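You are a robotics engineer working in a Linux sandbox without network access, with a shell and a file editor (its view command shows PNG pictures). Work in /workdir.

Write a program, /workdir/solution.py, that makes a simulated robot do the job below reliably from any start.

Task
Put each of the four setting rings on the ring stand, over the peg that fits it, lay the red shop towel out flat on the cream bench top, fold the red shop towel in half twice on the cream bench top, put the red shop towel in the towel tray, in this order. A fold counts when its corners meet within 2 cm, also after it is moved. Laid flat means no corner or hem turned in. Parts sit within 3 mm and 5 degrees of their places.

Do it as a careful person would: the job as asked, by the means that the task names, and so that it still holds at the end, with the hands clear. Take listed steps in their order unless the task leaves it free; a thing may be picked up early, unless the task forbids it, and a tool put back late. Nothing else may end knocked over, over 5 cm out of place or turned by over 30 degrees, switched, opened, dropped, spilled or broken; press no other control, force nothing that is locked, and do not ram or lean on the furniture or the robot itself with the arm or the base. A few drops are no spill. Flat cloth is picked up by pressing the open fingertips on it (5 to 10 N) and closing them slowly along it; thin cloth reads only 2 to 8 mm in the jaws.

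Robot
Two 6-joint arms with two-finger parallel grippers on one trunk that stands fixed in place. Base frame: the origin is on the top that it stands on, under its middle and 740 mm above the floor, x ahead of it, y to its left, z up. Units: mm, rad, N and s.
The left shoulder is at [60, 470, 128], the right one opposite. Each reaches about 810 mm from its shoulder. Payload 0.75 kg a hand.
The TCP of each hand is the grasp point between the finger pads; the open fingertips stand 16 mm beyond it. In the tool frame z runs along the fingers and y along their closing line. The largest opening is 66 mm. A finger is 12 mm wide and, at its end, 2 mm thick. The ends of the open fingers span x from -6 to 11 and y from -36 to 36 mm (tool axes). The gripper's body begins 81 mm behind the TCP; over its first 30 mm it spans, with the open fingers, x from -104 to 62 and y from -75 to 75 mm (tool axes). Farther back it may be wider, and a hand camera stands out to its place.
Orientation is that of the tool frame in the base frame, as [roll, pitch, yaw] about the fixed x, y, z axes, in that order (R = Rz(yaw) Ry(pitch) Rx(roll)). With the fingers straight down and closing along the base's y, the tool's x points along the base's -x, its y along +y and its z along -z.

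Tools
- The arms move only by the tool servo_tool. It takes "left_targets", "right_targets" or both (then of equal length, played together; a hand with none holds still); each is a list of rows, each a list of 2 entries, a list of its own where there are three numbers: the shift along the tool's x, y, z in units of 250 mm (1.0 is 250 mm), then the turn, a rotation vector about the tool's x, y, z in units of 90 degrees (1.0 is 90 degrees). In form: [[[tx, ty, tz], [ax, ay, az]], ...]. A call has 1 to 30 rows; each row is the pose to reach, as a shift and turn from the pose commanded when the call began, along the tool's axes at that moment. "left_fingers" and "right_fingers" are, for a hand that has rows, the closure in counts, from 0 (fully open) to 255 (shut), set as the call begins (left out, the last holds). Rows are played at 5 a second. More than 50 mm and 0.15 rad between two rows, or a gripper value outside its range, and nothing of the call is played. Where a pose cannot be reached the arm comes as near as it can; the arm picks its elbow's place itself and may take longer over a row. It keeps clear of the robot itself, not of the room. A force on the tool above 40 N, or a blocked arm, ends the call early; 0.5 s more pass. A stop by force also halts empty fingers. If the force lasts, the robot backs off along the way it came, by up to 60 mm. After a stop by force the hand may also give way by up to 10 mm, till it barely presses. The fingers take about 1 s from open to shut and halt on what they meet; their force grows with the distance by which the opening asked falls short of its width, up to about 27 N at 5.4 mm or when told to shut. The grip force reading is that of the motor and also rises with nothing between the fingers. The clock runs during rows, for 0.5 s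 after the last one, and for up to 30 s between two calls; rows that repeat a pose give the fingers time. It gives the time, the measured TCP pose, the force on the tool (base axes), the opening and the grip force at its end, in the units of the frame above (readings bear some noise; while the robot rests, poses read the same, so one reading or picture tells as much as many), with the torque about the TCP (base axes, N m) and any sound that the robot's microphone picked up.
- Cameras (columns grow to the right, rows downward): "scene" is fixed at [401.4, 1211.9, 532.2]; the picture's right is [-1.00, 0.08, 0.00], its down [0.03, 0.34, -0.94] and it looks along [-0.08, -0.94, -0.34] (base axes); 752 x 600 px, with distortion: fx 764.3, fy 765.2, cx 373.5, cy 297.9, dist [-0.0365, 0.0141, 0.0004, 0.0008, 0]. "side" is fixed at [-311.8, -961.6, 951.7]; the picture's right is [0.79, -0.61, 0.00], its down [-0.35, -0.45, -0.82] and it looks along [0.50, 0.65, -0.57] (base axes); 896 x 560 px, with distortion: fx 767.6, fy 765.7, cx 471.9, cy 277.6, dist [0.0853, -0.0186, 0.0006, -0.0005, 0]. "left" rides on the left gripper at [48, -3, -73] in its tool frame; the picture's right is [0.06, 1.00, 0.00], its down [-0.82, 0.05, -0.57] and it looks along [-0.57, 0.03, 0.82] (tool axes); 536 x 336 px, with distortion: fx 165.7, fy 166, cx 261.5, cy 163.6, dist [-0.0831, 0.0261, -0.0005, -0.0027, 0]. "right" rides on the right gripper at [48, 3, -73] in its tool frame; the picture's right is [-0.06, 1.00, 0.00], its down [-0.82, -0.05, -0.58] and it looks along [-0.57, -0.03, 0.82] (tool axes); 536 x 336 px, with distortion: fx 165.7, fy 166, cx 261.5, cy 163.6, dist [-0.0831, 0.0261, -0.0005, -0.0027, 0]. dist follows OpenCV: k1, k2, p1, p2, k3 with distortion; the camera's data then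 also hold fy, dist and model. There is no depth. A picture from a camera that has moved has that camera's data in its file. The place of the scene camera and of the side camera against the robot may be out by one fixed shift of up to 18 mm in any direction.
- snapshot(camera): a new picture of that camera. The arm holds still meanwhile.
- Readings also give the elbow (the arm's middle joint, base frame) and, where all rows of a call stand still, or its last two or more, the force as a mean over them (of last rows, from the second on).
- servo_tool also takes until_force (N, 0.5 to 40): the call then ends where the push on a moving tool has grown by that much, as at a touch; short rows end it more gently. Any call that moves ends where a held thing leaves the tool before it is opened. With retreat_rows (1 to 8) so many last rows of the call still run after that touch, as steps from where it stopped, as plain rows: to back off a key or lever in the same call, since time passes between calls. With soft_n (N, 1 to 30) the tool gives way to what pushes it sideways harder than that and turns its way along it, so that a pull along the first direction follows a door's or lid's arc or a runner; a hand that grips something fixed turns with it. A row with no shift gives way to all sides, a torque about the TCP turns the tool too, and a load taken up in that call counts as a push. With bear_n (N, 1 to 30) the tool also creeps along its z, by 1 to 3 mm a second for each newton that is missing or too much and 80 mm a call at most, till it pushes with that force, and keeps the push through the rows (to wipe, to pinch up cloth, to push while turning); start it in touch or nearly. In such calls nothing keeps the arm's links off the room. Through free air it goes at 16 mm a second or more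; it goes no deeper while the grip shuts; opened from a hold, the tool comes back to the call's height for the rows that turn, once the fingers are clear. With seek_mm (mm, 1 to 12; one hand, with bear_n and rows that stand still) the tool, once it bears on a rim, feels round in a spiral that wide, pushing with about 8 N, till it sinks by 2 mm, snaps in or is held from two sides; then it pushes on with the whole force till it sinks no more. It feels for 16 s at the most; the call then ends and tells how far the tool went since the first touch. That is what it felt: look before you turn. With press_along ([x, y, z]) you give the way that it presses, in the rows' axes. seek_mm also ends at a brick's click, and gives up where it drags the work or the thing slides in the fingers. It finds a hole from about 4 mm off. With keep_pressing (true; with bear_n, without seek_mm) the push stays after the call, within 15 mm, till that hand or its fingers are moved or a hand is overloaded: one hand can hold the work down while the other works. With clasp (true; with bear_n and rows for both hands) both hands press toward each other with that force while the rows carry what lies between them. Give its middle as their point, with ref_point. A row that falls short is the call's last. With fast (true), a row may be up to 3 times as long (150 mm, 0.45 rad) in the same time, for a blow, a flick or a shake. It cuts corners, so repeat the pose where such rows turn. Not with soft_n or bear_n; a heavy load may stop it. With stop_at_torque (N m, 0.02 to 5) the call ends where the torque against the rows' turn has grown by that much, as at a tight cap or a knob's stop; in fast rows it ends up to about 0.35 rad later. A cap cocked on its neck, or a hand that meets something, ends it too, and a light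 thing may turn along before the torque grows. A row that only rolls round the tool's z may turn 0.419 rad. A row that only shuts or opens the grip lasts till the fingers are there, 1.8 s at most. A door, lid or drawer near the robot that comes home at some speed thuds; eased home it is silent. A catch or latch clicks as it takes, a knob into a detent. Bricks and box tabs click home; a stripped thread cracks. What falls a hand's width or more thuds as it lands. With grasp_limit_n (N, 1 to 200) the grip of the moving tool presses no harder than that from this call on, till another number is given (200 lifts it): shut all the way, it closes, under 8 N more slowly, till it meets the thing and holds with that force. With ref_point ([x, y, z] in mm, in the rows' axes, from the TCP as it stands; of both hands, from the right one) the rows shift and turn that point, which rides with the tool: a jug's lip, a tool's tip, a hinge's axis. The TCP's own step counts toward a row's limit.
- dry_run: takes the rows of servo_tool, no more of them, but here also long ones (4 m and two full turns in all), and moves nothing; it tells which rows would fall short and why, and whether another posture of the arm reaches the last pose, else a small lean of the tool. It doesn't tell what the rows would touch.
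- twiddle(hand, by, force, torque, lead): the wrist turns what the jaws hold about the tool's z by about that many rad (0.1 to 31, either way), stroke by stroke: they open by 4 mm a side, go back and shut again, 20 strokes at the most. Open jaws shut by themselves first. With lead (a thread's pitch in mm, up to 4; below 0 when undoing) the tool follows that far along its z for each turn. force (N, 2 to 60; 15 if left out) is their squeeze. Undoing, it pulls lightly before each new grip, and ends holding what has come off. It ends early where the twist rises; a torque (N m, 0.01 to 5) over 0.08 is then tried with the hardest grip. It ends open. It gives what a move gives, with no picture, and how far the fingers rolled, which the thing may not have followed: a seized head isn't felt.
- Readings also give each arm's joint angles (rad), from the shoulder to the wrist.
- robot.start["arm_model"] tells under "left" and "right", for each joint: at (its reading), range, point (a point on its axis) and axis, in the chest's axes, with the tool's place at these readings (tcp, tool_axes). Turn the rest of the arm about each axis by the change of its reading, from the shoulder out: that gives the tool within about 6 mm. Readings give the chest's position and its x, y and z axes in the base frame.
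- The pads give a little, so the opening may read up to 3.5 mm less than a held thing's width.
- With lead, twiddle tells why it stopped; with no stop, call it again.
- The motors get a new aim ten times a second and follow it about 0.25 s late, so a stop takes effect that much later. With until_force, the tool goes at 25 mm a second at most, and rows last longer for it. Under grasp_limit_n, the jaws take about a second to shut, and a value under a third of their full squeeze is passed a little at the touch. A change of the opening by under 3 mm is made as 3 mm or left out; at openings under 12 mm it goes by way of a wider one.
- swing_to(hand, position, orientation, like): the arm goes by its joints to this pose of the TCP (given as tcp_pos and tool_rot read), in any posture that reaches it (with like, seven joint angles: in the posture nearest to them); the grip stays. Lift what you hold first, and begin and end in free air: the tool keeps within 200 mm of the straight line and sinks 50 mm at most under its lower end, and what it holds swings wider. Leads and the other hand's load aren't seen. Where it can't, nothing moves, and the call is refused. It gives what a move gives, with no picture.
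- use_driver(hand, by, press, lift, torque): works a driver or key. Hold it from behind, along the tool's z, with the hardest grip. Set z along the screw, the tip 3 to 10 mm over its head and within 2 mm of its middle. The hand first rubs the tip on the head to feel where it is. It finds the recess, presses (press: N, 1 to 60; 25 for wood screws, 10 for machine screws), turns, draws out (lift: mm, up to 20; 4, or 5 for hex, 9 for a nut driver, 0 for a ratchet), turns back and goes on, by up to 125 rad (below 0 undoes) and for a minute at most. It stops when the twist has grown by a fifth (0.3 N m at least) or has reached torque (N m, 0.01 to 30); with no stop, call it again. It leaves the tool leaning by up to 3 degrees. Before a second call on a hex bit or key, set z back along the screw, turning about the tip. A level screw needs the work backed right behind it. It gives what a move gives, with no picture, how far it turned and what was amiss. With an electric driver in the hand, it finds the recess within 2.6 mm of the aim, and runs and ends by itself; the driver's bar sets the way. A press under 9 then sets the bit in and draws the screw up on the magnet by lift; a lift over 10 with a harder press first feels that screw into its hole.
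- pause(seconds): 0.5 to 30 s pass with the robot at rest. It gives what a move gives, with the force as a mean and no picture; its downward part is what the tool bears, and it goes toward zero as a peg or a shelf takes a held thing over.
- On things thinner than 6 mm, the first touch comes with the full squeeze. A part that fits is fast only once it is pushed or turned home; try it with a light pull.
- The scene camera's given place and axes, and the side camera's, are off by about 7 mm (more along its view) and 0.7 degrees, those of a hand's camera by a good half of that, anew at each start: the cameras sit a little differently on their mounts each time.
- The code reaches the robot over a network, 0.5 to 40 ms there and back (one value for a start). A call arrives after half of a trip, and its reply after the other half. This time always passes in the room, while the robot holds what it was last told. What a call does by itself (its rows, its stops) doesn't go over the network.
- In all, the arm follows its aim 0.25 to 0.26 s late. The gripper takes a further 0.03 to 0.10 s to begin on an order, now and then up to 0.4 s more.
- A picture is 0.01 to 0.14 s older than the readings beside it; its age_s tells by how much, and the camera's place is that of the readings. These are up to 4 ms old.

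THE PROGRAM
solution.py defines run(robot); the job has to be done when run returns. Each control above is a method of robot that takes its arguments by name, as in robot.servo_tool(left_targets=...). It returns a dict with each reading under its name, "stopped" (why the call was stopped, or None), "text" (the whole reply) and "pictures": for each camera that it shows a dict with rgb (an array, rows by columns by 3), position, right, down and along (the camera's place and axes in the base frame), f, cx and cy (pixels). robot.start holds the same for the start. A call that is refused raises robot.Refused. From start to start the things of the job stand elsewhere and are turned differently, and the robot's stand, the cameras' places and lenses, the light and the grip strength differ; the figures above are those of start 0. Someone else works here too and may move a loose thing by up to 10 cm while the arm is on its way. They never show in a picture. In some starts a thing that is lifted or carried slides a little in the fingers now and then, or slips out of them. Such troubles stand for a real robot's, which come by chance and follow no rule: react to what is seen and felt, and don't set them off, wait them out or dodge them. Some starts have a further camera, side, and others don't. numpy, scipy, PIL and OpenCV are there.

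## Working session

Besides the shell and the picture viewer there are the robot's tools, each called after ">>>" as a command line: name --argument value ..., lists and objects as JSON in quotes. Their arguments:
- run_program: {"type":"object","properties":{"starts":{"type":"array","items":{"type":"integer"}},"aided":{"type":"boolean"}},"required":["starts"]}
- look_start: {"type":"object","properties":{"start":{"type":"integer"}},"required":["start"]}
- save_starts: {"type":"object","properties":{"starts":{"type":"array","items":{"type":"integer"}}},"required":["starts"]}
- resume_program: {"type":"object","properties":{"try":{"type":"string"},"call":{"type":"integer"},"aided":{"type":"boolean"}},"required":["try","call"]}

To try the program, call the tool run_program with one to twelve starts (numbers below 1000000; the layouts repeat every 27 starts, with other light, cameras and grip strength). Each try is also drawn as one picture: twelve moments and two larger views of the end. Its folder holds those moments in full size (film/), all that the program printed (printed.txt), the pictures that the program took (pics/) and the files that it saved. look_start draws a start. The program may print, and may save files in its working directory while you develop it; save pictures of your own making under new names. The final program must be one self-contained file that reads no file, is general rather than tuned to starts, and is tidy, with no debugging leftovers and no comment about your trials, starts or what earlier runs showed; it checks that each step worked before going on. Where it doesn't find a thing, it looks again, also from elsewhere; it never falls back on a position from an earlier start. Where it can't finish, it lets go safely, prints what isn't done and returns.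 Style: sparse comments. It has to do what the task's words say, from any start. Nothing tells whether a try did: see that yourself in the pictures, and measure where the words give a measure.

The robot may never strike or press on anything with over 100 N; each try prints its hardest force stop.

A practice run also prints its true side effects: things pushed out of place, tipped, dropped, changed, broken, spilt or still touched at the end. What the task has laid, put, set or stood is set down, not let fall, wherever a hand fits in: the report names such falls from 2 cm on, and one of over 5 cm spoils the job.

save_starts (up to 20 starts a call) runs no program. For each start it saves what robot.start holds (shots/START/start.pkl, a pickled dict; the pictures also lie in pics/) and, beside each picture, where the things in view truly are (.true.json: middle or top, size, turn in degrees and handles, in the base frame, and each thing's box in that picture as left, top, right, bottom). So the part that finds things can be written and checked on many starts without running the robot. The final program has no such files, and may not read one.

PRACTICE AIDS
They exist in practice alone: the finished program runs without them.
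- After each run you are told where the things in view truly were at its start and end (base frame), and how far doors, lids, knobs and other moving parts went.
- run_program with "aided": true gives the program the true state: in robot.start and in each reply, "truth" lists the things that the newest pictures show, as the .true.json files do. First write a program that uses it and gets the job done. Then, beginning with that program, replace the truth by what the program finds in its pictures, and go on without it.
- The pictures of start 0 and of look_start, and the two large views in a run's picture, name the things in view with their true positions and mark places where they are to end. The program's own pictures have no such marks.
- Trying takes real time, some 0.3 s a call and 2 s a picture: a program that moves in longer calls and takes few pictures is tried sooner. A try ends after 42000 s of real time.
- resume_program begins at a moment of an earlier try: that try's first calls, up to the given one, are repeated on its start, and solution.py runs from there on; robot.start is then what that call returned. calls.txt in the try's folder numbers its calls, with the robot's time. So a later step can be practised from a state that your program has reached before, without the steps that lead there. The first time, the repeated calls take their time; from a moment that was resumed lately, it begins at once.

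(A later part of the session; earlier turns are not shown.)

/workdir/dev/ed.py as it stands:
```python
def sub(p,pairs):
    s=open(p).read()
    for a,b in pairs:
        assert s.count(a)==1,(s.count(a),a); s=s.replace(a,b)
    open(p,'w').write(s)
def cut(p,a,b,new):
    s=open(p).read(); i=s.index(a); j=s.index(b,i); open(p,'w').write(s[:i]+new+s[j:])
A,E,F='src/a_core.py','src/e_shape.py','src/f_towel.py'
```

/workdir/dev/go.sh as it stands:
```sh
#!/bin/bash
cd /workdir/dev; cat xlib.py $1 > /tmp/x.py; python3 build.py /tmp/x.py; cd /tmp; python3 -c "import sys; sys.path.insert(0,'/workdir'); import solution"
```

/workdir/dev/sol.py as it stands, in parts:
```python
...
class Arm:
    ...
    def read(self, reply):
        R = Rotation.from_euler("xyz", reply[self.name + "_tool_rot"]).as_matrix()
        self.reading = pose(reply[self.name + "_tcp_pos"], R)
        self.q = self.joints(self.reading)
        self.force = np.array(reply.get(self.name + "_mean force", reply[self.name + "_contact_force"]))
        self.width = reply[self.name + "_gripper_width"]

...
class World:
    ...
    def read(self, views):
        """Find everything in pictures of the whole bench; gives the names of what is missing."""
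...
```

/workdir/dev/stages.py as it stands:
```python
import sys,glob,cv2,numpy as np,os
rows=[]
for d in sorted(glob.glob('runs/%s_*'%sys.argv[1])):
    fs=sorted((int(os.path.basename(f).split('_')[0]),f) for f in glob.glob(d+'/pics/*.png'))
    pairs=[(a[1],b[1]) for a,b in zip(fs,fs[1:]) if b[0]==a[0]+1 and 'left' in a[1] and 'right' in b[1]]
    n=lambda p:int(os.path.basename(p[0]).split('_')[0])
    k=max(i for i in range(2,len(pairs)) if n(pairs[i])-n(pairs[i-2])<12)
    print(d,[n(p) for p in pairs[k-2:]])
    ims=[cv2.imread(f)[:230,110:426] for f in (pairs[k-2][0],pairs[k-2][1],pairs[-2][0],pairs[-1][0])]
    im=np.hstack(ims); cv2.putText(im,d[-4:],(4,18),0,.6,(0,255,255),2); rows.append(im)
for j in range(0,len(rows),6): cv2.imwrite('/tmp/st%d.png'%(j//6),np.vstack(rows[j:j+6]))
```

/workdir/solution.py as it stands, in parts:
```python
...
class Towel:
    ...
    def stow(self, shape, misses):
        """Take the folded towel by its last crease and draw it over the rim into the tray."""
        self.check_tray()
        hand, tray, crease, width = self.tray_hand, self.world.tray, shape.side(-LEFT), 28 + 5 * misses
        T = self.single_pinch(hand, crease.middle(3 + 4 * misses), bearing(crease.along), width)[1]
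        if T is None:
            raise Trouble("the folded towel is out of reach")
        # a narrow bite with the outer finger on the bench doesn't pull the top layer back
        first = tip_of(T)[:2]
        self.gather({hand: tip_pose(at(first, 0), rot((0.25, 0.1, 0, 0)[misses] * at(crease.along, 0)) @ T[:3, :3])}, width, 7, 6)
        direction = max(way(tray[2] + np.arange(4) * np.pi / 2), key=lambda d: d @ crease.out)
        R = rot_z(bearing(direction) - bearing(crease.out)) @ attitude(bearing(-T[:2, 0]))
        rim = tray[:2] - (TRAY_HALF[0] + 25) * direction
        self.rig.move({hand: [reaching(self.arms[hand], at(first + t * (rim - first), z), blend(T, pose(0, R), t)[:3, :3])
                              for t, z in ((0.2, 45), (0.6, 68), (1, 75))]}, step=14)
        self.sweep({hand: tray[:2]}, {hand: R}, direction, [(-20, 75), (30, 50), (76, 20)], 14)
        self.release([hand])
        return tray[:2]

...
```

View /tmp/st0.png

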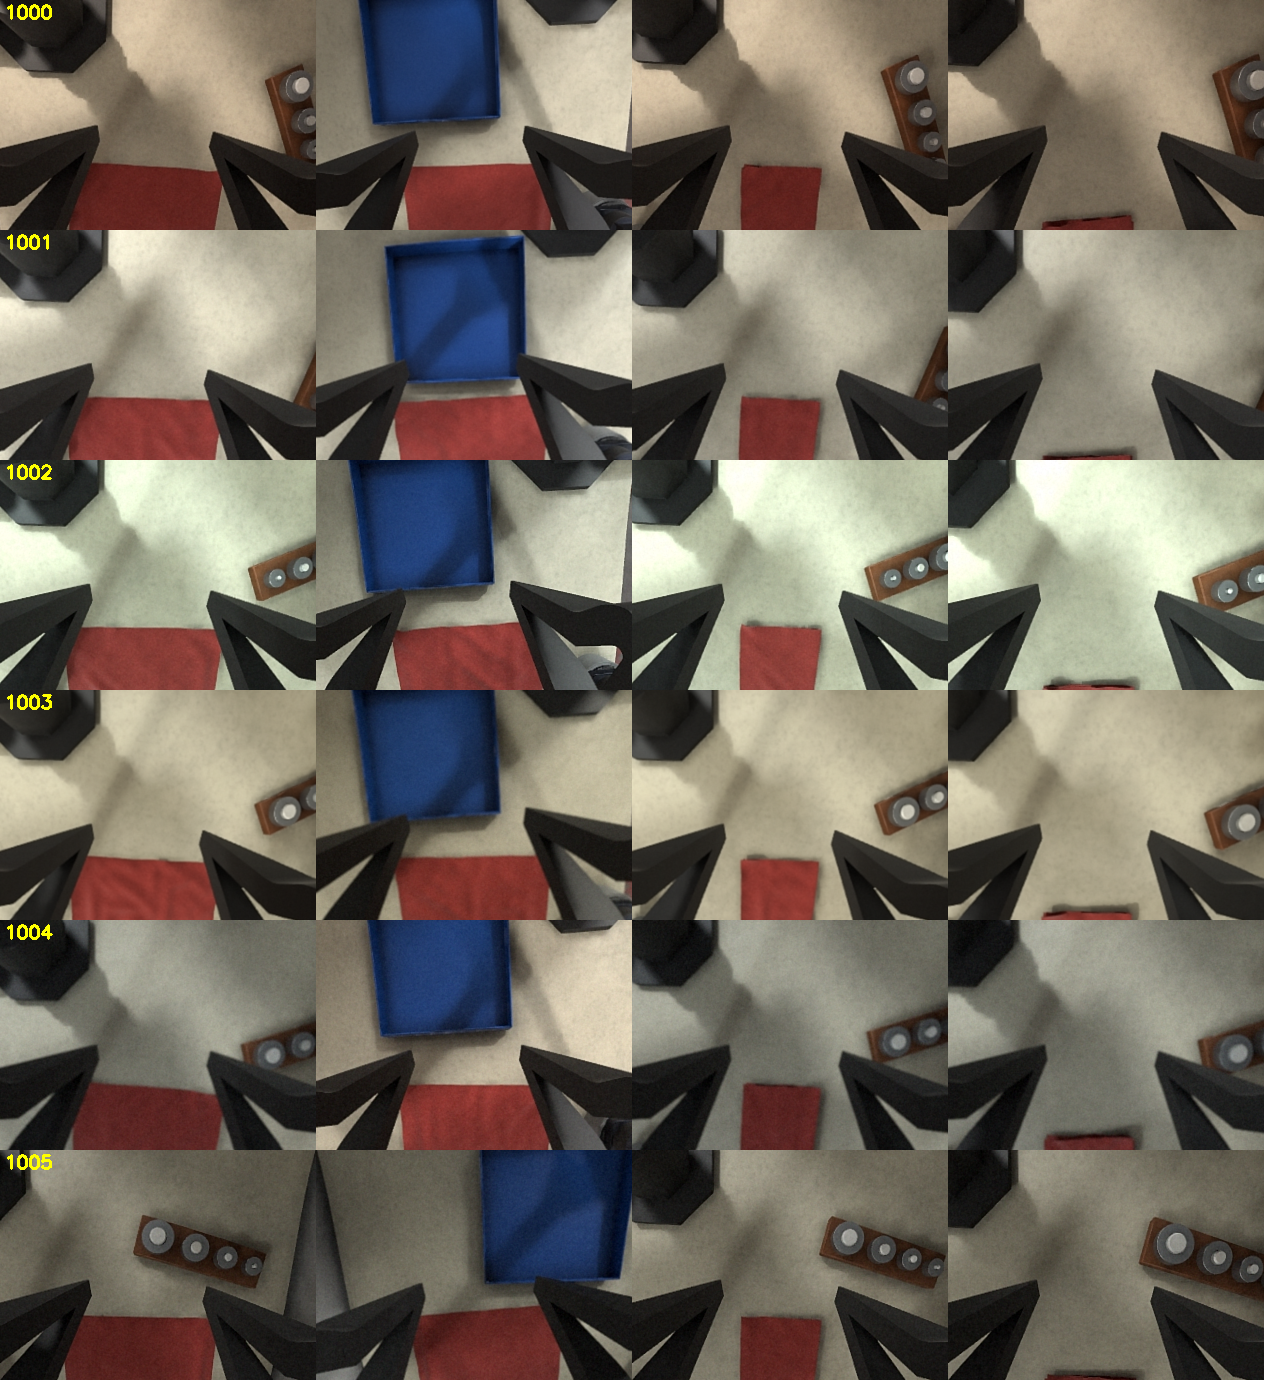

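View /tmp/st1.png

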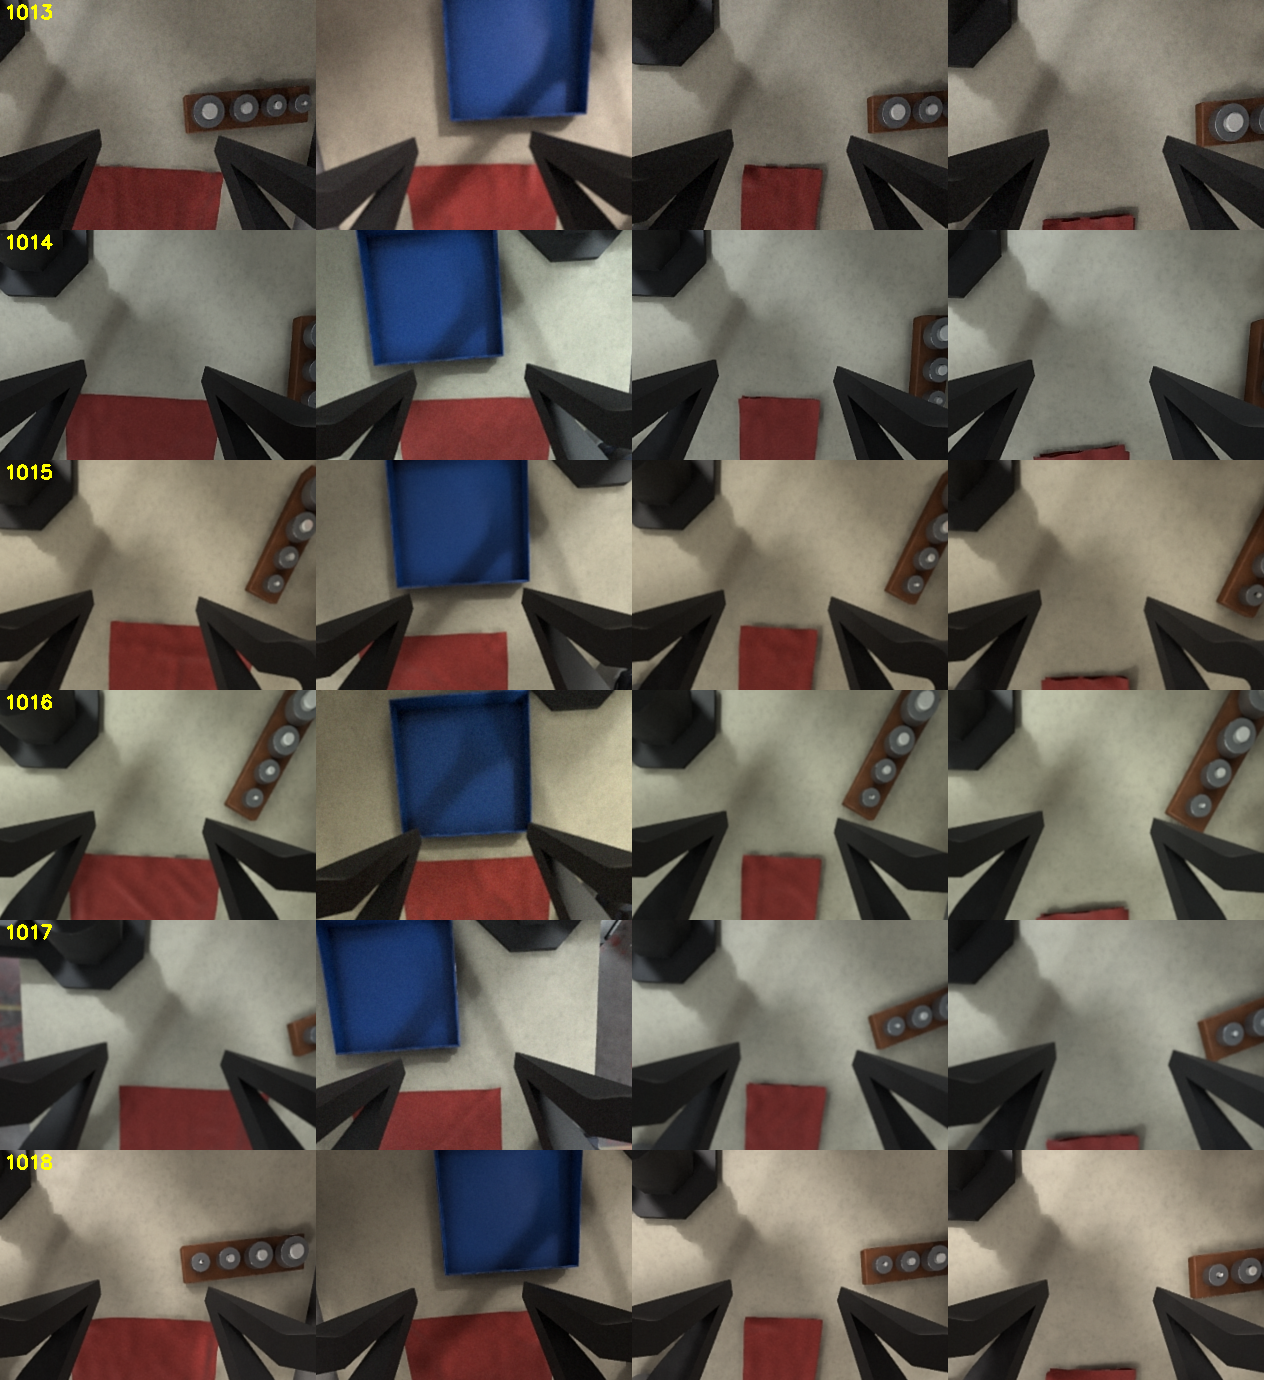

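```bash
cd /workdir && python3 - <<'EOF'
s=open('dev/stages.py').read()
s=s.replace("ims=[cv2.imread(f)[:230,110:426] for f in (pairs[k-2][0],pairs[k-2][1],pairs[-2][0],pairs[-1][0])]",
"ims=[cv2.resize(cv2.imread(f)[146:336,165:365],None,fx=1.2,fy=1.2,interpolation=cv2.INTER_CUBIC) for f in (*pairs[k-2],*pairs[-2],*pairs[-1])]")
open('dev/stages.py','w').write(s)
EOF
python3 dev/stages.py 160 >/dev/null
```

```text
(no output)
```

View /tmp/st0.png

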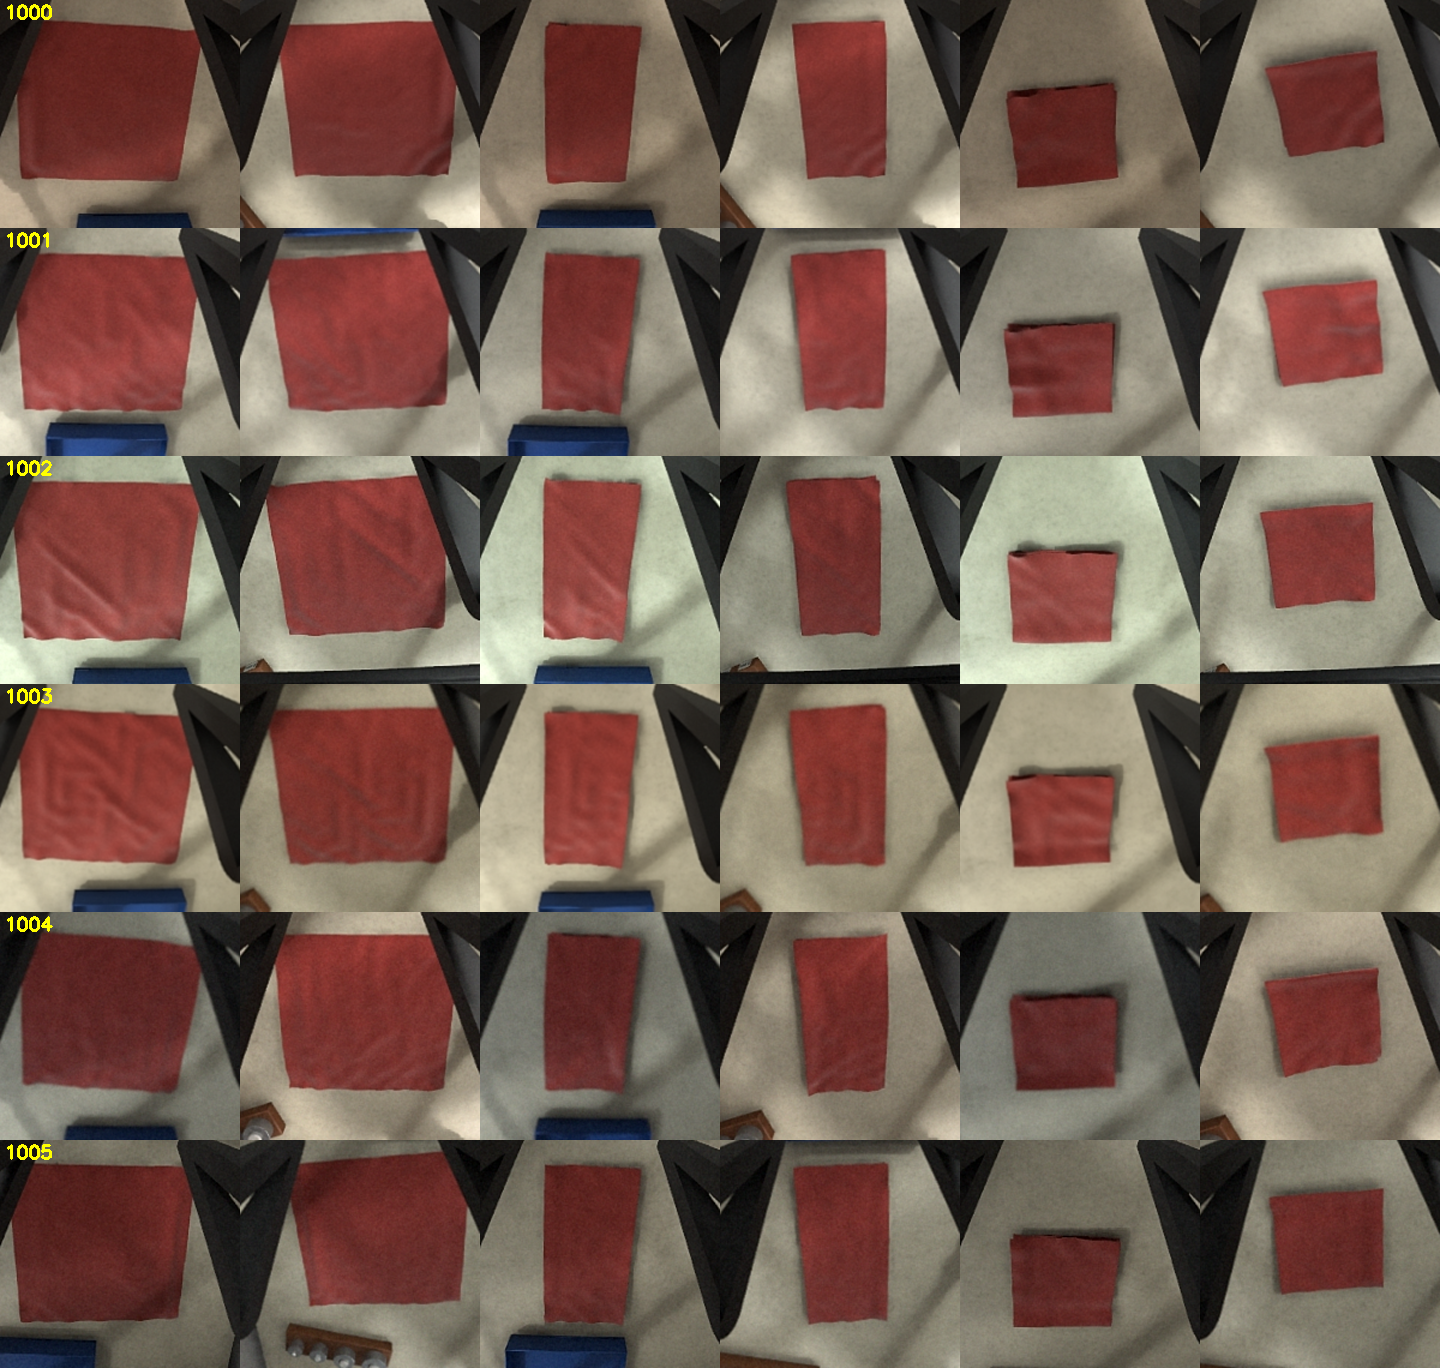

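View /tmp/st1.png

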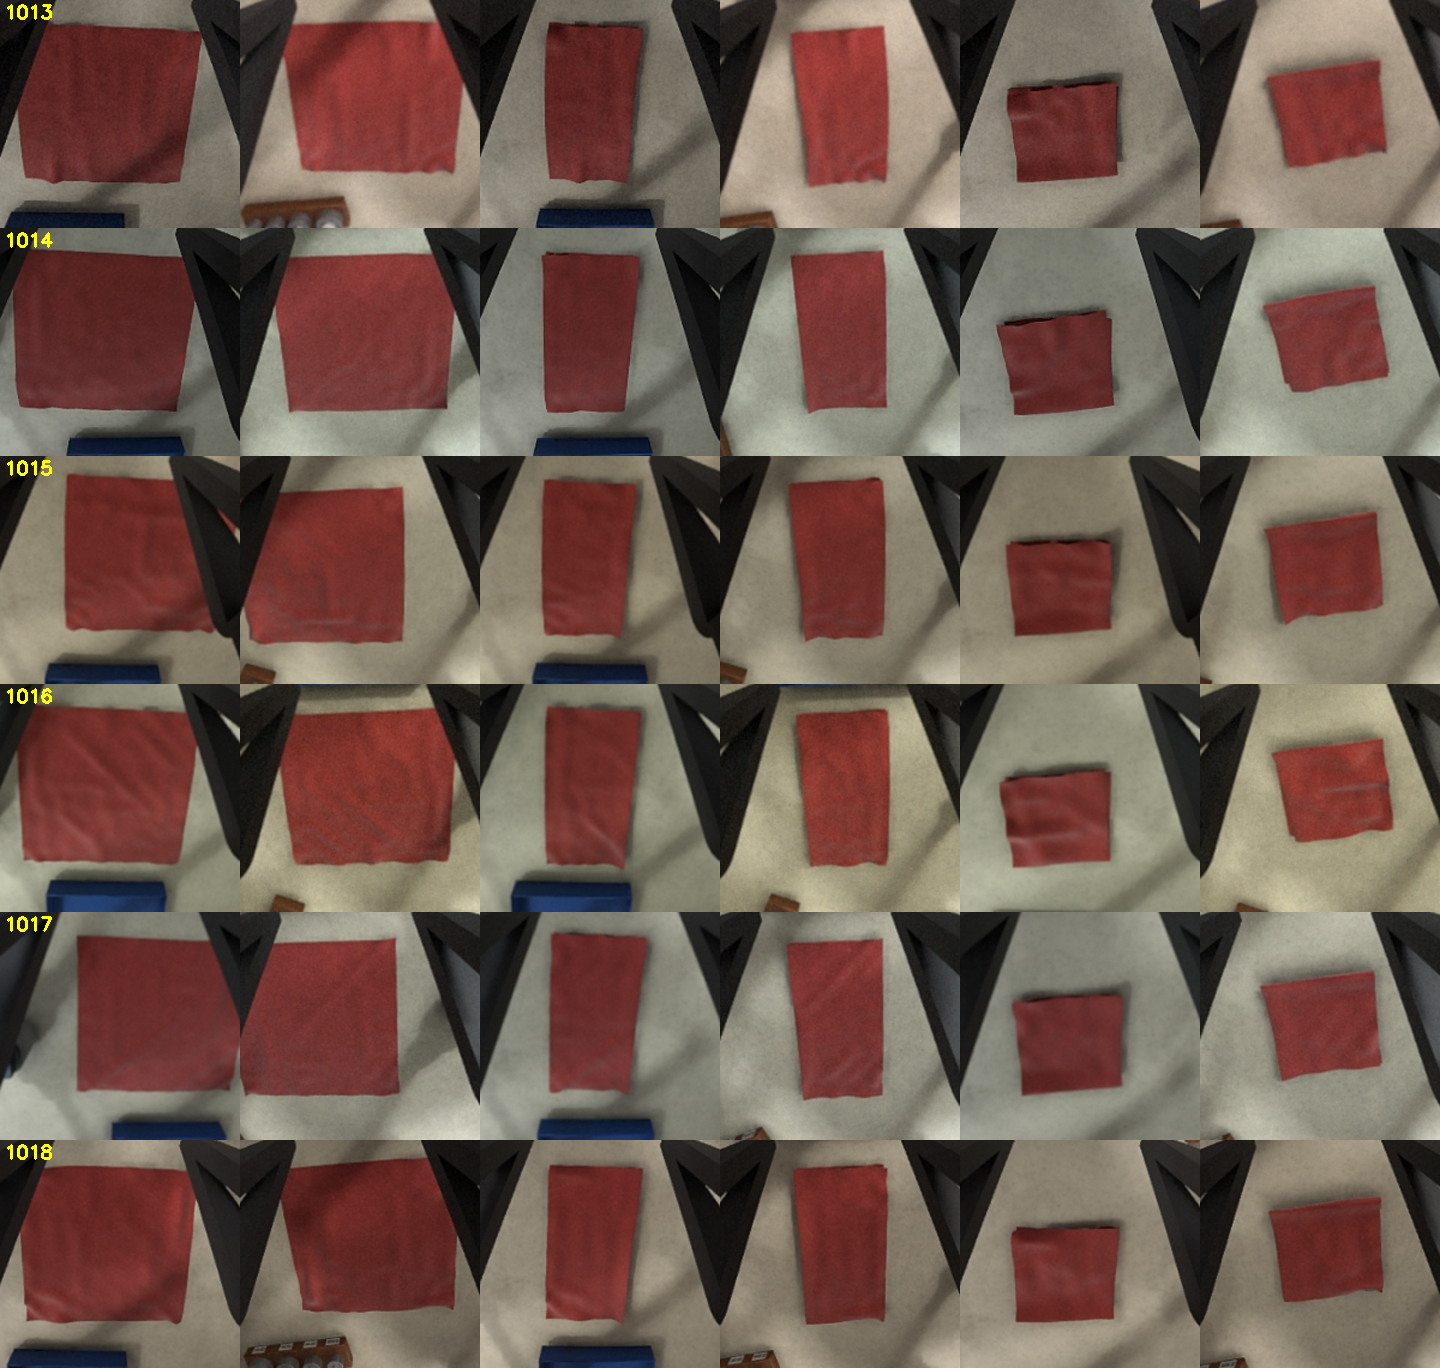

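```bash
cd /workdir && python3 - <<'EOF'
import sys; sys.path.insert(0,'dev')
from ed import *
sub(F,[("[(-20, 75), (30, 50), (76, 20)]","[(-20, 75), (26, 50), (68, 20)]")])
EOF
bash dev/go.sh x_full.py && tail -30 solution.py | head -40
```

```text
run0=run
def run(robot):
    import traceback
    try: run0(robot)
    except Exception: dbg('CRASH',traceback.format_exc()); print('crash')
def quick(robot):
    robot=dbg_begin(robot); rig=Rig(robot); world=World(rig.arms); rings,T=Rings(rig,world),Towel(rig,world)
    get_bearings(rig,world); dbg_keep(T,'aside',rings); return T
def cstate(shape):
    """for each true corner: its box corner, kind, inward displacement, z"""
    C=corners(); B=shape.box(); out=[]
    for c in C:
        b=B[norm(B-c[:2]).argmin()]; d=norm(b-c[:2])
        out.append((b,'B' if c[2]>3 and (d>11 or c[2]>9) else 'A' if d>13 else '.',int(d),int(c[2])))
    return out
def cstr(S): return ' '.join('%s%d/%d'%s[1:] for s in S)
def zoom(T,p,out,tag,turns=(0,)):
    h='left' if out[1]>0 else 'right'; arm=T.arms[h]; T.park([OTHER[h]])
    for lean,z,turn in [(-0.2,45,0)]+[(0.75,28,t) for t in turns]:
        for extra in (0,0.4,-0.4,0.8,-0.8,1.2,-1.2):
            hd=bearing(-out)+turn+extra; G=tip_pose(at(p-(25 if lean>0 else -25)*way(hd),z),attitude(hd,lean))
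            if arm.reaches(G,595) and T.room(G,66)>6: break
        else: continue
        T.rig.travel({h:G},floor=90,widths={h:OPEN}); dbg_hand(tag,h,at(p,4),60,3)
    T.withdraw([h])
def report(T,centre,tag):
    s=T.look_closely(T.look(centre)); dbg('RESULT',tag,cstr(cstate(s)),s.blunt().round(),'area %.2f skew %.0f turn %.2f'%(s.area,s.skew(),bearing(s.side(AHEAD).out)),[int(x.length) for x in s.sides],[int(x.bow) for x in s.sides],'top',truth('red shop towel')['top_z']); return s
def geometry(s,k):
    B=s.box(); b=B[norm(B-corners()[k,:2]).argmin()]; return b,unit(b-B.mean(0))
PATIENCE=3500
```

>>> run_program --starts '[749,750,751,752,753,754,755,739,742,737,738,740]' --aided true

```text
start 749: the program ran to its end; ended at 1819 s after 1301 calls; force stops 0; side effects: none; picture: runs/161_start749/film.png
truly, at the start (base frame, mm): ring stand middle [503.0, 234.0, 21.0], turned -163.0 degrees; tiny setting ring middle [499.0, -49.0, 8.0], turned -135.0 degrees; small setting ring middle [593.0, -524.0, 8.0], turned 49.0 degrees; middle setting ring middle [654.0, -288.0, 8.0], turned 2.0 degrees; large setting ring middle [409.0, -54.0, 8.0], turned 29.0 degrees; red shop towel middle [304.0, 338.0, 19.0], its own corners [[285.0, 335.0, 1.0], [226.0, 296.0, 17.0], [253.0, 272.0, 10.0], [363.0, 387.0, 2.0]], 23% lying open; cream bench top top [335.0, 30.0, 0.0], turned -90.0 degrees; towel tray top [320.0, -320.0, 4.0], turned -90.0 degrees; towel tray middle [320.0, -320.0, 15.0], turned -90.0 degrees
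truly, at the end (base frame, mm): ring stand middle [509.0, 242.0, 21.0], turned -164.0 degrees; tiny setting ring middle [597.0, 269.0, 28.0], turned 77.0 degrees; small setting ring middle [547.0, 254.0, 28.0], turned 161.0 degrees; middle setting ring middle [491.0, 237.0, 28.0], turned 81.0 degrees; large setting ring middle [428.0, 219.0, 28.0], turned 105.0 degrees; red shop towel middle [318.0, -331.0, 8.0], its own corners [[241.0, -257.0, 8.0], [245.0, -255.0, 8.0], [243.0, -261.0, 5.0], [246.0, -262.0, 19.0]], 27% lying open; cream bench top top [335.0, 30.0, 0.0], turned -90.0 degrees; towel tray top [320.0, -320.0, 4.0], turned -90.0 degrees; towel tray middle [320.0, -320.0, 15.0], turned -90.0 degrees
Done.

start 750: the program ran to its end; ended at 906 s after 634 calls; force stops 0; side effects: none; picture: runs/161_start750/film.png
truly, at the start (base frame, mm): ring stand middle [521.0, 284.0, 21.0], turned -60.0 degrees; tiny setting ring middle [607.0, 20.0, 8.0], turned -121.0 degrees; small setting ring middle [561.0, -173.0, 8.0], turned 176.0 degrees; middle setting ring middle [539.0, -287.0, 8.0], turned 64.0 degrees; large setting ring middle [554.0, -81.0, 8.0], turned -105.0 degrees; red shop towel middle [285.0, 348.0, 17.0], its own corners [[265.0, 345.0, 1.0], [212.0, 300.0, 18.0], [229.0, 296.0, 18.0], [356.0, 419.0, 1.0]], 26% lying open; cream bench top top [335.0, 30.0, 0.0], turned -90.0 degrees; towel tray top [320.0, -320.0, 4.0], turned -90.0 degrees; towel tray middle [320.0, -320.0, 15.0], turned -90.0 degrees
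truly, at the end (base frame, mm): ring stand middle [524.0, 285.0, 21.0], turned -60.0 degrees; tiny setting ring middle [479.0, 365.0, 28.0], turned -25.0 degrees; small setting ring middle [504.0, 319.0, 28.0], turned -143.0 degrees; middle setting ring middle [533.0, 269.0, 28.0], turned 122.0 degrees; large setting ring middle [566.0, 212.0, 28.0], turned 68.0 degrees; red shop towel middle [320.0, -329.0, 8.0], its own corners [[249.0, -250.0, 8.0], [247.0, -252.0, 6.0], [246.0, -256.0, 6.0], [252.0, -256.0, 18.0]], 26% lying open; cream bench top top [335.0, 30.0, 0.0], turned -90.0 degrees; towel tray top [320.0, -320.0, 4.0], turned -90.0 degrees; towel tray middle [320.0, -320.0, 15.0], turned -90.0 degrees
Done.

start 751: the program ran to its end; ended at 2065 s after 1438 calls; force stops 0; side effects: none; picture: runs/161_start751/film.png
truly, at the start (base frame, mm): ring stand middle [526.0, 300.0, 21.0], turned -2.0 degrees; tiny setting ring middle [491.0, -150.0, 8.0], turned 160.0 degrees; small setting ring middle [490.0, 10.0, 8.0], turned 19.0 degrees; middle setting ring middle [600.0, -405.0, 8.0], turned 69.0 degrees; large setting ring middle [342.0, -21.0, 8.0], turned -117.0 degrees; red shop towel middle [278.0, 352.0, 21.0], its own corners [[262.0, 347.0, 1.0], [256.0, 238.0, 1.0], [205.0, 307.0, 15.0], [350.0, 415.0, 1.0]], 22% lying open; cream bench top top [335.0, 30.0, 0.0], turned -90.0 degrees; towel tray top [320.0, -320.0, 4.0], turned -90.0 degrees; towel tray middle [320.0, -320.0, 15.0], turned -90.0 degrees
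truly, at the end (base frame, mm): ring stand middle [527.0, 300.0, 21.0], turned -2.0 degrees; tiny setting ring middle [435.0, 304.0, 28.0], turned -115.0 degrees; small setting ring middle [487.0, 302.0, 28.0], turned 61.0 degrees; middle setting ring middle [545.0, 299.0, 28.0], turned -178.0 degrees; large setting ring middle [610.0, 297.0, 28.0], turned -74.0 degrees; red shop towel middle [320.0, -325.0, 8.0], its own corners [[248.0, -247.0, 13.0], [248.0, -251.0, 5.0], [249.0, -248.0, 8.0], [251.0, -245.0, 8.0]], 26% lying open; cream bench top top [335.0, 30.0, 0.0], turned -90.0 degrees; towel tray top [320.0, -320.0, 4.0], turned -90.0 degrees; towel tray middle [320.0, -320.0, 15.0], turned -90.0 degrees
Done.

start 752: the program ran to its end; ended at 688 s after 466 calls; force stops 0; side effects: none; picture: runs/161_start752/film.png
truly, at the start (base frame, mm): ring stand middle [454.0, 226.0, 21.0], turned -171.0 degrees; tiny setting ring middle [264.0, 53.0, 8.0], turned 59.0 degrees; small setting ring middle [599.0, -303.0, 8.0], turned -109.0 degrees; middle setting ring middle [489.0, -220.0, 8.0], turned -102.0 degrees; large setting ring middle [391.0, 38.0, 8.0], turned -53.0 degrees; red shop towel middle [265.0, 500.0, 18.0], its own corners [[247.0, 488.0, 1.0], [215.0, 438.0, 16.0], [224.0, 410.0, 2.0], [343.0, 608.0, 1.0]], 25% lying open; cream bench top top [285.0, 80.0, 0.0], turned -90.0 degrees; towel tray top [270.0, -270.0, 4.0], turned -90.0 degrees; towel tray middle [270.0, -270.0, 15.0], turned -90.0 degrees
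truly, at the end (base frame, mm): ring stand middle [459.0, 230.0, 21.0], turned -179.0 degrees; tiny setting ring middle [551.0, 232.0, 28.0], turned 91.0 degrees; small setting ring middle [499.0, 230.0, 28.0], turned -61.0 degrees; middle setting ring middle [441.0, 229.0, 28.0], turned -16.0 degrees; large setting ring middle [375.0, 228.0, 28.0], turned -18.0 degrees; red shop towel middle [269.0, -276.0, 8.0], its own corners [[195.0, -199.0, 11.0], [198.0, -206.0, 5.0], [195.0, -199.0, 7.0], [194.0, -200.0, 9.0]], 26% lying open; cream bench top top [285.0, 80.0, 0.0], turned -90.0 degrees; towel tray top [270.0, -270.0, 4.0], turned -90.0 degrees; towel tray middle [270.0, -270.0, 15.0], turned -90.0 degrees
Done.

start 753: the program ran to its end; ended at 1068 s after 724 calls; force stops 0; side effects: none; picture: runs/161_start753/film.png
truly, at the start (base frame, mm): ring stand middle [471.0, 246.0, 21.0], turned 10.0 degrees; tiny setting ring middle [418.0, -155.0, 8.0], turned -135.0 degrees; small setting ring middle [656.0, -105.0, 8.0], turned 107.0 degrees; middle setting ring middle [534.0, -290.0, 8.0], turned -33.0 degrees; large setting ring middle [422.0, 46.0, 8.0], turned -99.0 degrees; red shop towel middle [343.0, 358.0, 15.0], its own corners [[314.0, 357.0, 1.0], [281.0, 300.0, 24.0], [309.0, 297.0, 8.0], [411.0, 414.0, 1.0]], 30% lying open; cream bench top top [335.0, 30.0, 0.0], turned -90.0 degrees; towel tray top [320.0, -320.0, 4.0], turned -90.0 degrees; towel tray middle [320.0, -320.0, 15.0], turned -90.0 degrees
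truly, at the end (base frame, mm): ring stand middle [479.0, 251.0, 21.0], turned 11.0 degrees; tiny setting ring middle [389.0, 234.0, 28.0], turned -89.0 degrees; small setting ring middle [440.0, 244.0, 28.0], turned 166.0 degrees; middle setting ring middle [497.0, 255.0, 28.0], turned 68.0 degrees; large setting ring middle [562.0, 267.0, 28.0], turned -56.0 degrees; red shop towel middle [321.0, -329.0, 8.0], its own corners [[252.0, -254.0, 18.0], [251.0, -250.0, 10.0], [250.0, -251.0, 8.0], [252.0, -258.0, 5.0]], 26% lying open; cream bench top top [335.0, 30.0, 0.0], turned -90.0 degrees; towel tray top [320.0, -320.0, 4.0], turned -90.0 degrees; towel tray middle [320.0, -320.0, 15.0], turned -90.0 degrees
Done.

start 754: the program ran to its end; ended at 2141 s after 1313 calls; force stops 0; side effects: none; picture: runs/161_start754/film.png
truly, at the start (base frame, mm): ring stand middle [499.0, 320.0, 21.0], turned -83.0 degrees; tiny setting ring middle [320.0, -76.0, 8.0], turned -144.0 degrees; small setting ring middle [502.0, -263.0, 8.0], turned -61.0 degrees; middle setting ring middle [491.0, -403.0, 8.0], turned -86.0 degrees; large setting ring middle [380.0, 221.0, 8.0], turned 42.0 degrees; red shop towel middle [284.0, 367.0, 18.0], its own corners [[266.0, 340.0, 1.0], [223.0, 308.0, 18.0], [234.0, 306.0, 18.0], [332.0, 472.0, 1.0]], 24% lying open; cream bench top top [285.0, 80.0, 0.0], turned -90.0 degrees; towel tray top [270.0, -270.0, 4.0], turned -90.0 degrees; towel tray middle [270.0, -270.0, 15.0], turned -90.0 degrees
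truly, at the end (base frame, mm): ring stand middle [502.0, 324.0, 21.0], turned -72.0 degrees; tiny setting ring middle [474.0, 411.0, 28.0], turned -102.0 degrees; small setting ring middle [490.0, 361.0, 28.0], turned -28.0 degrees; middle setting ring middle [507.0, 306.0, 28.0], turned -58.0 degrees; large setting ring middle [528.0, 244.0, 28.0], turned 19.0 degrees; red shop towel middle [267.0, -276.0, 8.0], its own corners [[196.0, -200.0, 8.0], [199.0, -204.0, 5.0], [190.0, -206.0, 24.0], [194.0, -199.0, 9.0]], 26% lying open; cream bench top top [285.0, 80.0, 0.0], turned -90.0 degrees; towel tray top [270.0, -270.0, 4.0], turned -90.0 degrees; towel tray middle [270.0, -270.0, 15.0], turned -90.0 degrees
Done.

start 755: the program ran to its end; ended at 932 s after 645 calls; force stops 0; side effects: none; picture: runs/161_start755/film.png
truly, at the start (base frame, mm): ring stand middle [570.0, 399.0, 21.0], turned 36.0 degrees; tiny setting ring middle [561.0, 61.0, 8.0], turned 20.0 degrees; small setting ring middle [404.0, -104.0, 8.0], turned 64.0 degrees; middle setting ring middle [464.0, -535.0, 8.0], turned 133.0 degrees; large setting ring middle [556.0, -377.0, 8.0], turned 90.0 degrees; red shop towel middle [319.0, 295.0, 18.0], its own corners [[296.0, 288.0, 1.0], [254.0, 257.0, 22.0], [269.0, 220.0, 15.0], [400.0, 409.0, 1.0]], 27% lying open; cream bench top top [335.0, 30.0, 0.0], turned -90.0 degrees; towel tray top [320.0, -320.0, 4.0], turned -90.0 degrees; towel tray middle [320.0, -320.0, 15.0], turned -90.0 degrees
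truly, at the end (base frame, mm): ring stand middle [574.0, 398.0, 21.0], turned 36.0 degrees; tiny setting ring middle [499.0, 344.0, 28.0], turned 28.0 degrees; small setting ring middle [541.0, 374.0, 28.0], turned 167.0 degrees; middle setting ring middle [589.0, 408.0, 28.0], turned -76.0 degrees; large setting ring middle [642.0, 447.0, 28.0], turned 75.0 degrees; red shop towel middle [316.0, -320.0, 8.0], its own corners [[241.0, -245.0, 6.0], [239.0, -251.0, 5.0], [241.0, -247.0, 21.0], [244.0, -244.0, 10.0]], 26% lying open; cream bench top top [335.0, 30.0, 0.0], turned -90.0 degrees; towel tray top [320.0, -320.0, 4.0], turned -90.0 degrees; towel tray middle [320.0, -320.0, 15.0], turned -90.0 degrees
Done.

start 739: the program ran to its end; ended at 908 s after 587 calls; force stops 0; side effects: none; picture: runs/161_start739/film.png
truly, at the start (base frame, mm): ring stand middle [523.0, 306.0, 21.0], turned 7.0 degrees; tiny setting ring middle [628.0, -235.0, 8.0], turned -108.0 degrees; small setting ring middle [564.0, -315.0, 8.0], turned 28.0 degrees; middle setting ring middle [498.0, -215.0, 8.0], turned 88.0 degrees; large setting ring middle [581.0, -113.0, 8.0], turned 62.0 degrees; red shop towel middle [303.0, 429.0, 20.0], its own corners [[286.0, 424.0, 1.0], [237.0, 378.0, 16.0], [253.0, 390.0, 19.0], [338.0, 532.0, 1.0]], 22% lying open; cream bench top top [335.0, 30.0, 0.0], turned -90.0 degrees; towel tray top [320.0, -320.0, 4.0], turned -90.0 degrees; towel tray middle [320.0, -320.0, 15.0], turned -90.0 degrees
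truly, at the end (base frame, mm): ring stand middle [525.0, 305.0, 21.0], turned 7.0 degrees; tiny setting ring middle [433.0, 294.0, 28.0], turned -38.0 degrees; small setting ring middle [485.0, 300.0, 28.0], turned 131.0 degrees; middle setting ring middle [543.0, 308.0, 28.0], turned 170.0 degrees; large setting ring middle [608.0, 316.0, 28.0], turned 7.0 degrees; red shop towel middle [318.0, -326.0, 8.0], its own corners [[243.0, -251.0, 17.0], [252.0, -256.0, 15.0], [240.0, -262.0, 5.0], [244.0, -253.0, 23.0]], 26% lying open; cream bench top top [335.0, 30.0, 0.0], turned -90.0 degrees; towel tray top [320.0, -320.0, 4.0], turned -90.0 degrees; towel tray middle [320.0, -320.0, 15.0], turned -90.0 degrees
Done.

start 742: the program ran to its end; ended at 891 s after 559 calls; force stops 0; side effects: none; picture: runs/161_start742/film.png
truly, at the start (base frame, mm): ring stand middle [579.0, 304.0, 21.0], turned -146.0 degrees; tiny setting ring middle [404.0, -546.0, 8.0], turned -106.0 degrees; small setting ring middle [540.0, -369.0, 8.0], turned -37.0 degrees; middle setting ring middle [526.0, -223.0, 8.0], turned -151.0 degrees; large setting ring middle [652.0, -296.0, 8.0], turned -109.0 degrees; red shop towel middle [265.0, 337.0, 17.0], its own corners [[238.0, 333.0, 1.0], [201.0, 272.0, 7.0], [188.0, 291.0, 29.0], [381.0, 425.0, 1.0]], 24% lying open; cream bench top top [335.0, 30.0, 0.0], turned -90.0 degrees; towel tray top [320.0, -320.0, 4.0], turned -90.0 degrees; towel tray middle [320.0, -320.0, 15.0], turned -90.0 degrees
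truly, at the end (base frame, mm): ring stand middle [589.0, 313.0, 21.0], turned -143.0 degrees; tiny setting ring middle [663.0, 368.0, 28.0], turned 32.0 degrees; small setting ring middle [621.0, 336.0, 28.0], turned -35.0 degrees; middle setting ring middle [574.0, 302.0, 28.0], turned -50.0 degrees; large setting ring middle [521.0, 263.0, 28.0], turned -27.0 degrees; red shop towel middle [320.0, -327.0, 8.0], its own corners [[246.0, -251.0, 7.0], [249.0, -255.0, 5.0], [248.0, -252.0, 10.0], [247.0, -249.0, 8.0]], 26% lying open; cream bench top top [335.0, 30.0, 0.0], turned -90.0 degrees; towel tray top [320.0, -320.0, 4.0], turned -90.0 degrees; towel tray middle [320.0, -320.0, 15.0], turned -90.0 degrees
Done.

start 737: the program ran to its end; ended at 865 s after 536 calls; force stops 0; side effects: none; picture: runs/161_start737/film.png
truly, at the start (base frame, mm): ring stand middle [382.0, 254.0, 21.0], turned -151.0 degrees; tiny setting ring middle [386.0, 92.0, 8.0], turned -64.0 degrees; small setting ring middle [516.0, -115.0, 8.0], turned 130.0 degrees; middle setting ring middle [606.0, -106.0, 8.0], turned -152.0 degrees; large setting ring middle [476.0, -310.0, 8.0], turned -149.0 degrees; red shop towel middle [272.0, 496.0, 17.0], its own corners [[258.0, 473.0, 1.0], [224.0, 427.0, 17.0], [219.0, 414.0, 21.0], [330.0, 612.0, 1.0]], 23% lying open; cream bench top top [285.0, 80.0, 0.0], turned -90.0 degrees; towel tray top [270.0, -270.0, 4.0], turned -90.0 degrees; towel tray middle [270.0, -270.0, 15.0], turned -90.0 degrees
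truly, at the end (base frame, mm): ring stand middle [383.0, 259.0, 21.0], turned -142.0 degrees; tiny setting ring middle [456.0, 316.0, 28.0], turned -9.0 degrees; small setting ring middle [415.0, 284.0, 28.0], turned -115.0 degrees; middle setting ring middle [369.0, 248.0, 28.0], turned -66.0 degrees; large setting ring middle [317.0, 207.0, 28.0], turned -31.0 degrees; red shop towel middle [270.0, -275.0, 8.0], its own corners [[197.0, -195.0, 11.0], [202.0, -199.0, 5.0], [200.0, -195.0, 7.0], [203.0, -194.0, 10.0]], 26% lying open; cream bench top top [285.0, 80.0, 0.0], turned -90.0 degrees; towel tray top [270.0, -270.0, 4.0], turned -90.0 degrees; towel tray middle [270.0, -270.0, 15.0], turned -90.0 degrees
Done.

start 738: the program ran to its end; ended at 1237 s after 807 calls; force stops 0; side effects: none; picture: runs/161_start738/film.png
truly, at the start (base frame, mm): ring stand middle [608.0, 155.0, 21.0], turned 114.0 degrees; tiny setting ring middle [588.0, -255.0, 8.0], turned 43.0 degrees; small setting ring middle [675.0, -354.0, 8.0], turned -114.0 degrees; middle setting ring middle [523.0, -487.0, 8.0], turned 120.0 degrees; large setting ring middle [344.0, -44.0, 8.0], turned 178.0 degrees; red shop towel middle [306.0, 323.0, 17.0], its own corners [[290.0, 316.0, 1.0], [248.0, 265.0, 19.0], [254.0, 259.0, 17.0], [340.0, 444.0, 1.0]], 25% lying open; cream bench top top [335.0, -70.0, 0.0], turned -90.0 degrees; towel tray top [320.0, -420.0, 4.0], turned -90.0 degrees; towel tray middle [320.0, -420.0, 15.0], turned -90.0 degrees
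truly, at the end (base frame, mm): ring stand middle [611.0, 152.0, 21.0], turned 114.0 degrees; tiny setting ring middle [649.0, 68.0, 28.0], turned 70.0 degrees; small setting ring middle [628.0, 115.0, 28.0], turned -44.0 degrees; middle setting ring middle [604.0, 168.0, 28.0], turned -163.0 degrees; large setting ring middle [577.0, 229.0, 28.0], turned 145.0 degrees; red shop towel middle [315.0, -423.0, 8.0], its own corners [[239.0, -348.0, 7.0], [244.0, -346.0, 7.0], [244.0, -354.0, 5.0], [243.0, -354.0, 22.0]], 26% lying open; cream bench top top [335.0, -70.0, 0.0], turned -90.0 degrees; towel tray top [320.0, -420.0, 4.0], turned -90.0 degrees; towel tray middle [320.0, -420.0, 15.0], turned -90.0 degrees
Done.

start 740: the program ran to its end; ended at 1084 s after 728 calls; force stops 0; side effects: none; picture: runs/161_start740/film.png
truly, at the start (base frame, mm): ring stand middle [435.0, 294.0, 21.0], turned 91.0 degrees; tiny setting ring middle [529.0, -393.0, 8.0], turned -160.0 degrees; small setting ring middle [442.0, -352.0, 8.0], turned 17.0 degrees; middle setting ring middle [365.0, -67.0, 8.0], turned -164.0 degrees; large setting ring middle [598.0, 82.0, 8.0], turned 142.0 degrees; red shop towel middle [303.0, 444.0, 16.0], its own corners [[279.0, 436.0, 1.0], [238.0, 390.0, 17.0], [258.0, 380.0, 14.0], [366.0, 529.0, 1.0]], 28% lying open; cream bench top top [285.0, 80.0, 0.0], turned -90.0 degrees; towel tray top [270.0, -270.0, 4.0], turned -90.0 degrees; towel tray middle [270.0, -270.0, 15.0], turned -90.0 degrees
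truly, at the end (base frame, mm): ring stand middle [436.0, 302.0, 21.0], turned 90.0 degrees; tiny setting ring middle [436.0, 210.0, 28.0], turned -98.0 degrees; small setting ring middle [436.0, 262.0, 28.0], turned 68.0 degrees; middle setting ring middle [436.0, 320.0, 28.0], turned -169.0 degrees; large setting ring middle [436.0, 386.0, 28.0], turned 172.0 degrees; red shop towel middle [265.0, -269.0, 8.0], its own corners [[189.0, -196.0, 11.0], [190.0, -197.0, 21.0], [194.0, -196.0, 5.0], [198.0, -193.0, 6.0]], 26% lying open; cream bench top top [285.0, 80.0, 0.0], turned -90.0 degrees; towel tray top [270.0, -270.0, 4.0], turned -90.0 degrees; towel tray middle [270.0, -270.0, 15.0], turned -90.0 degrees
Done.
```

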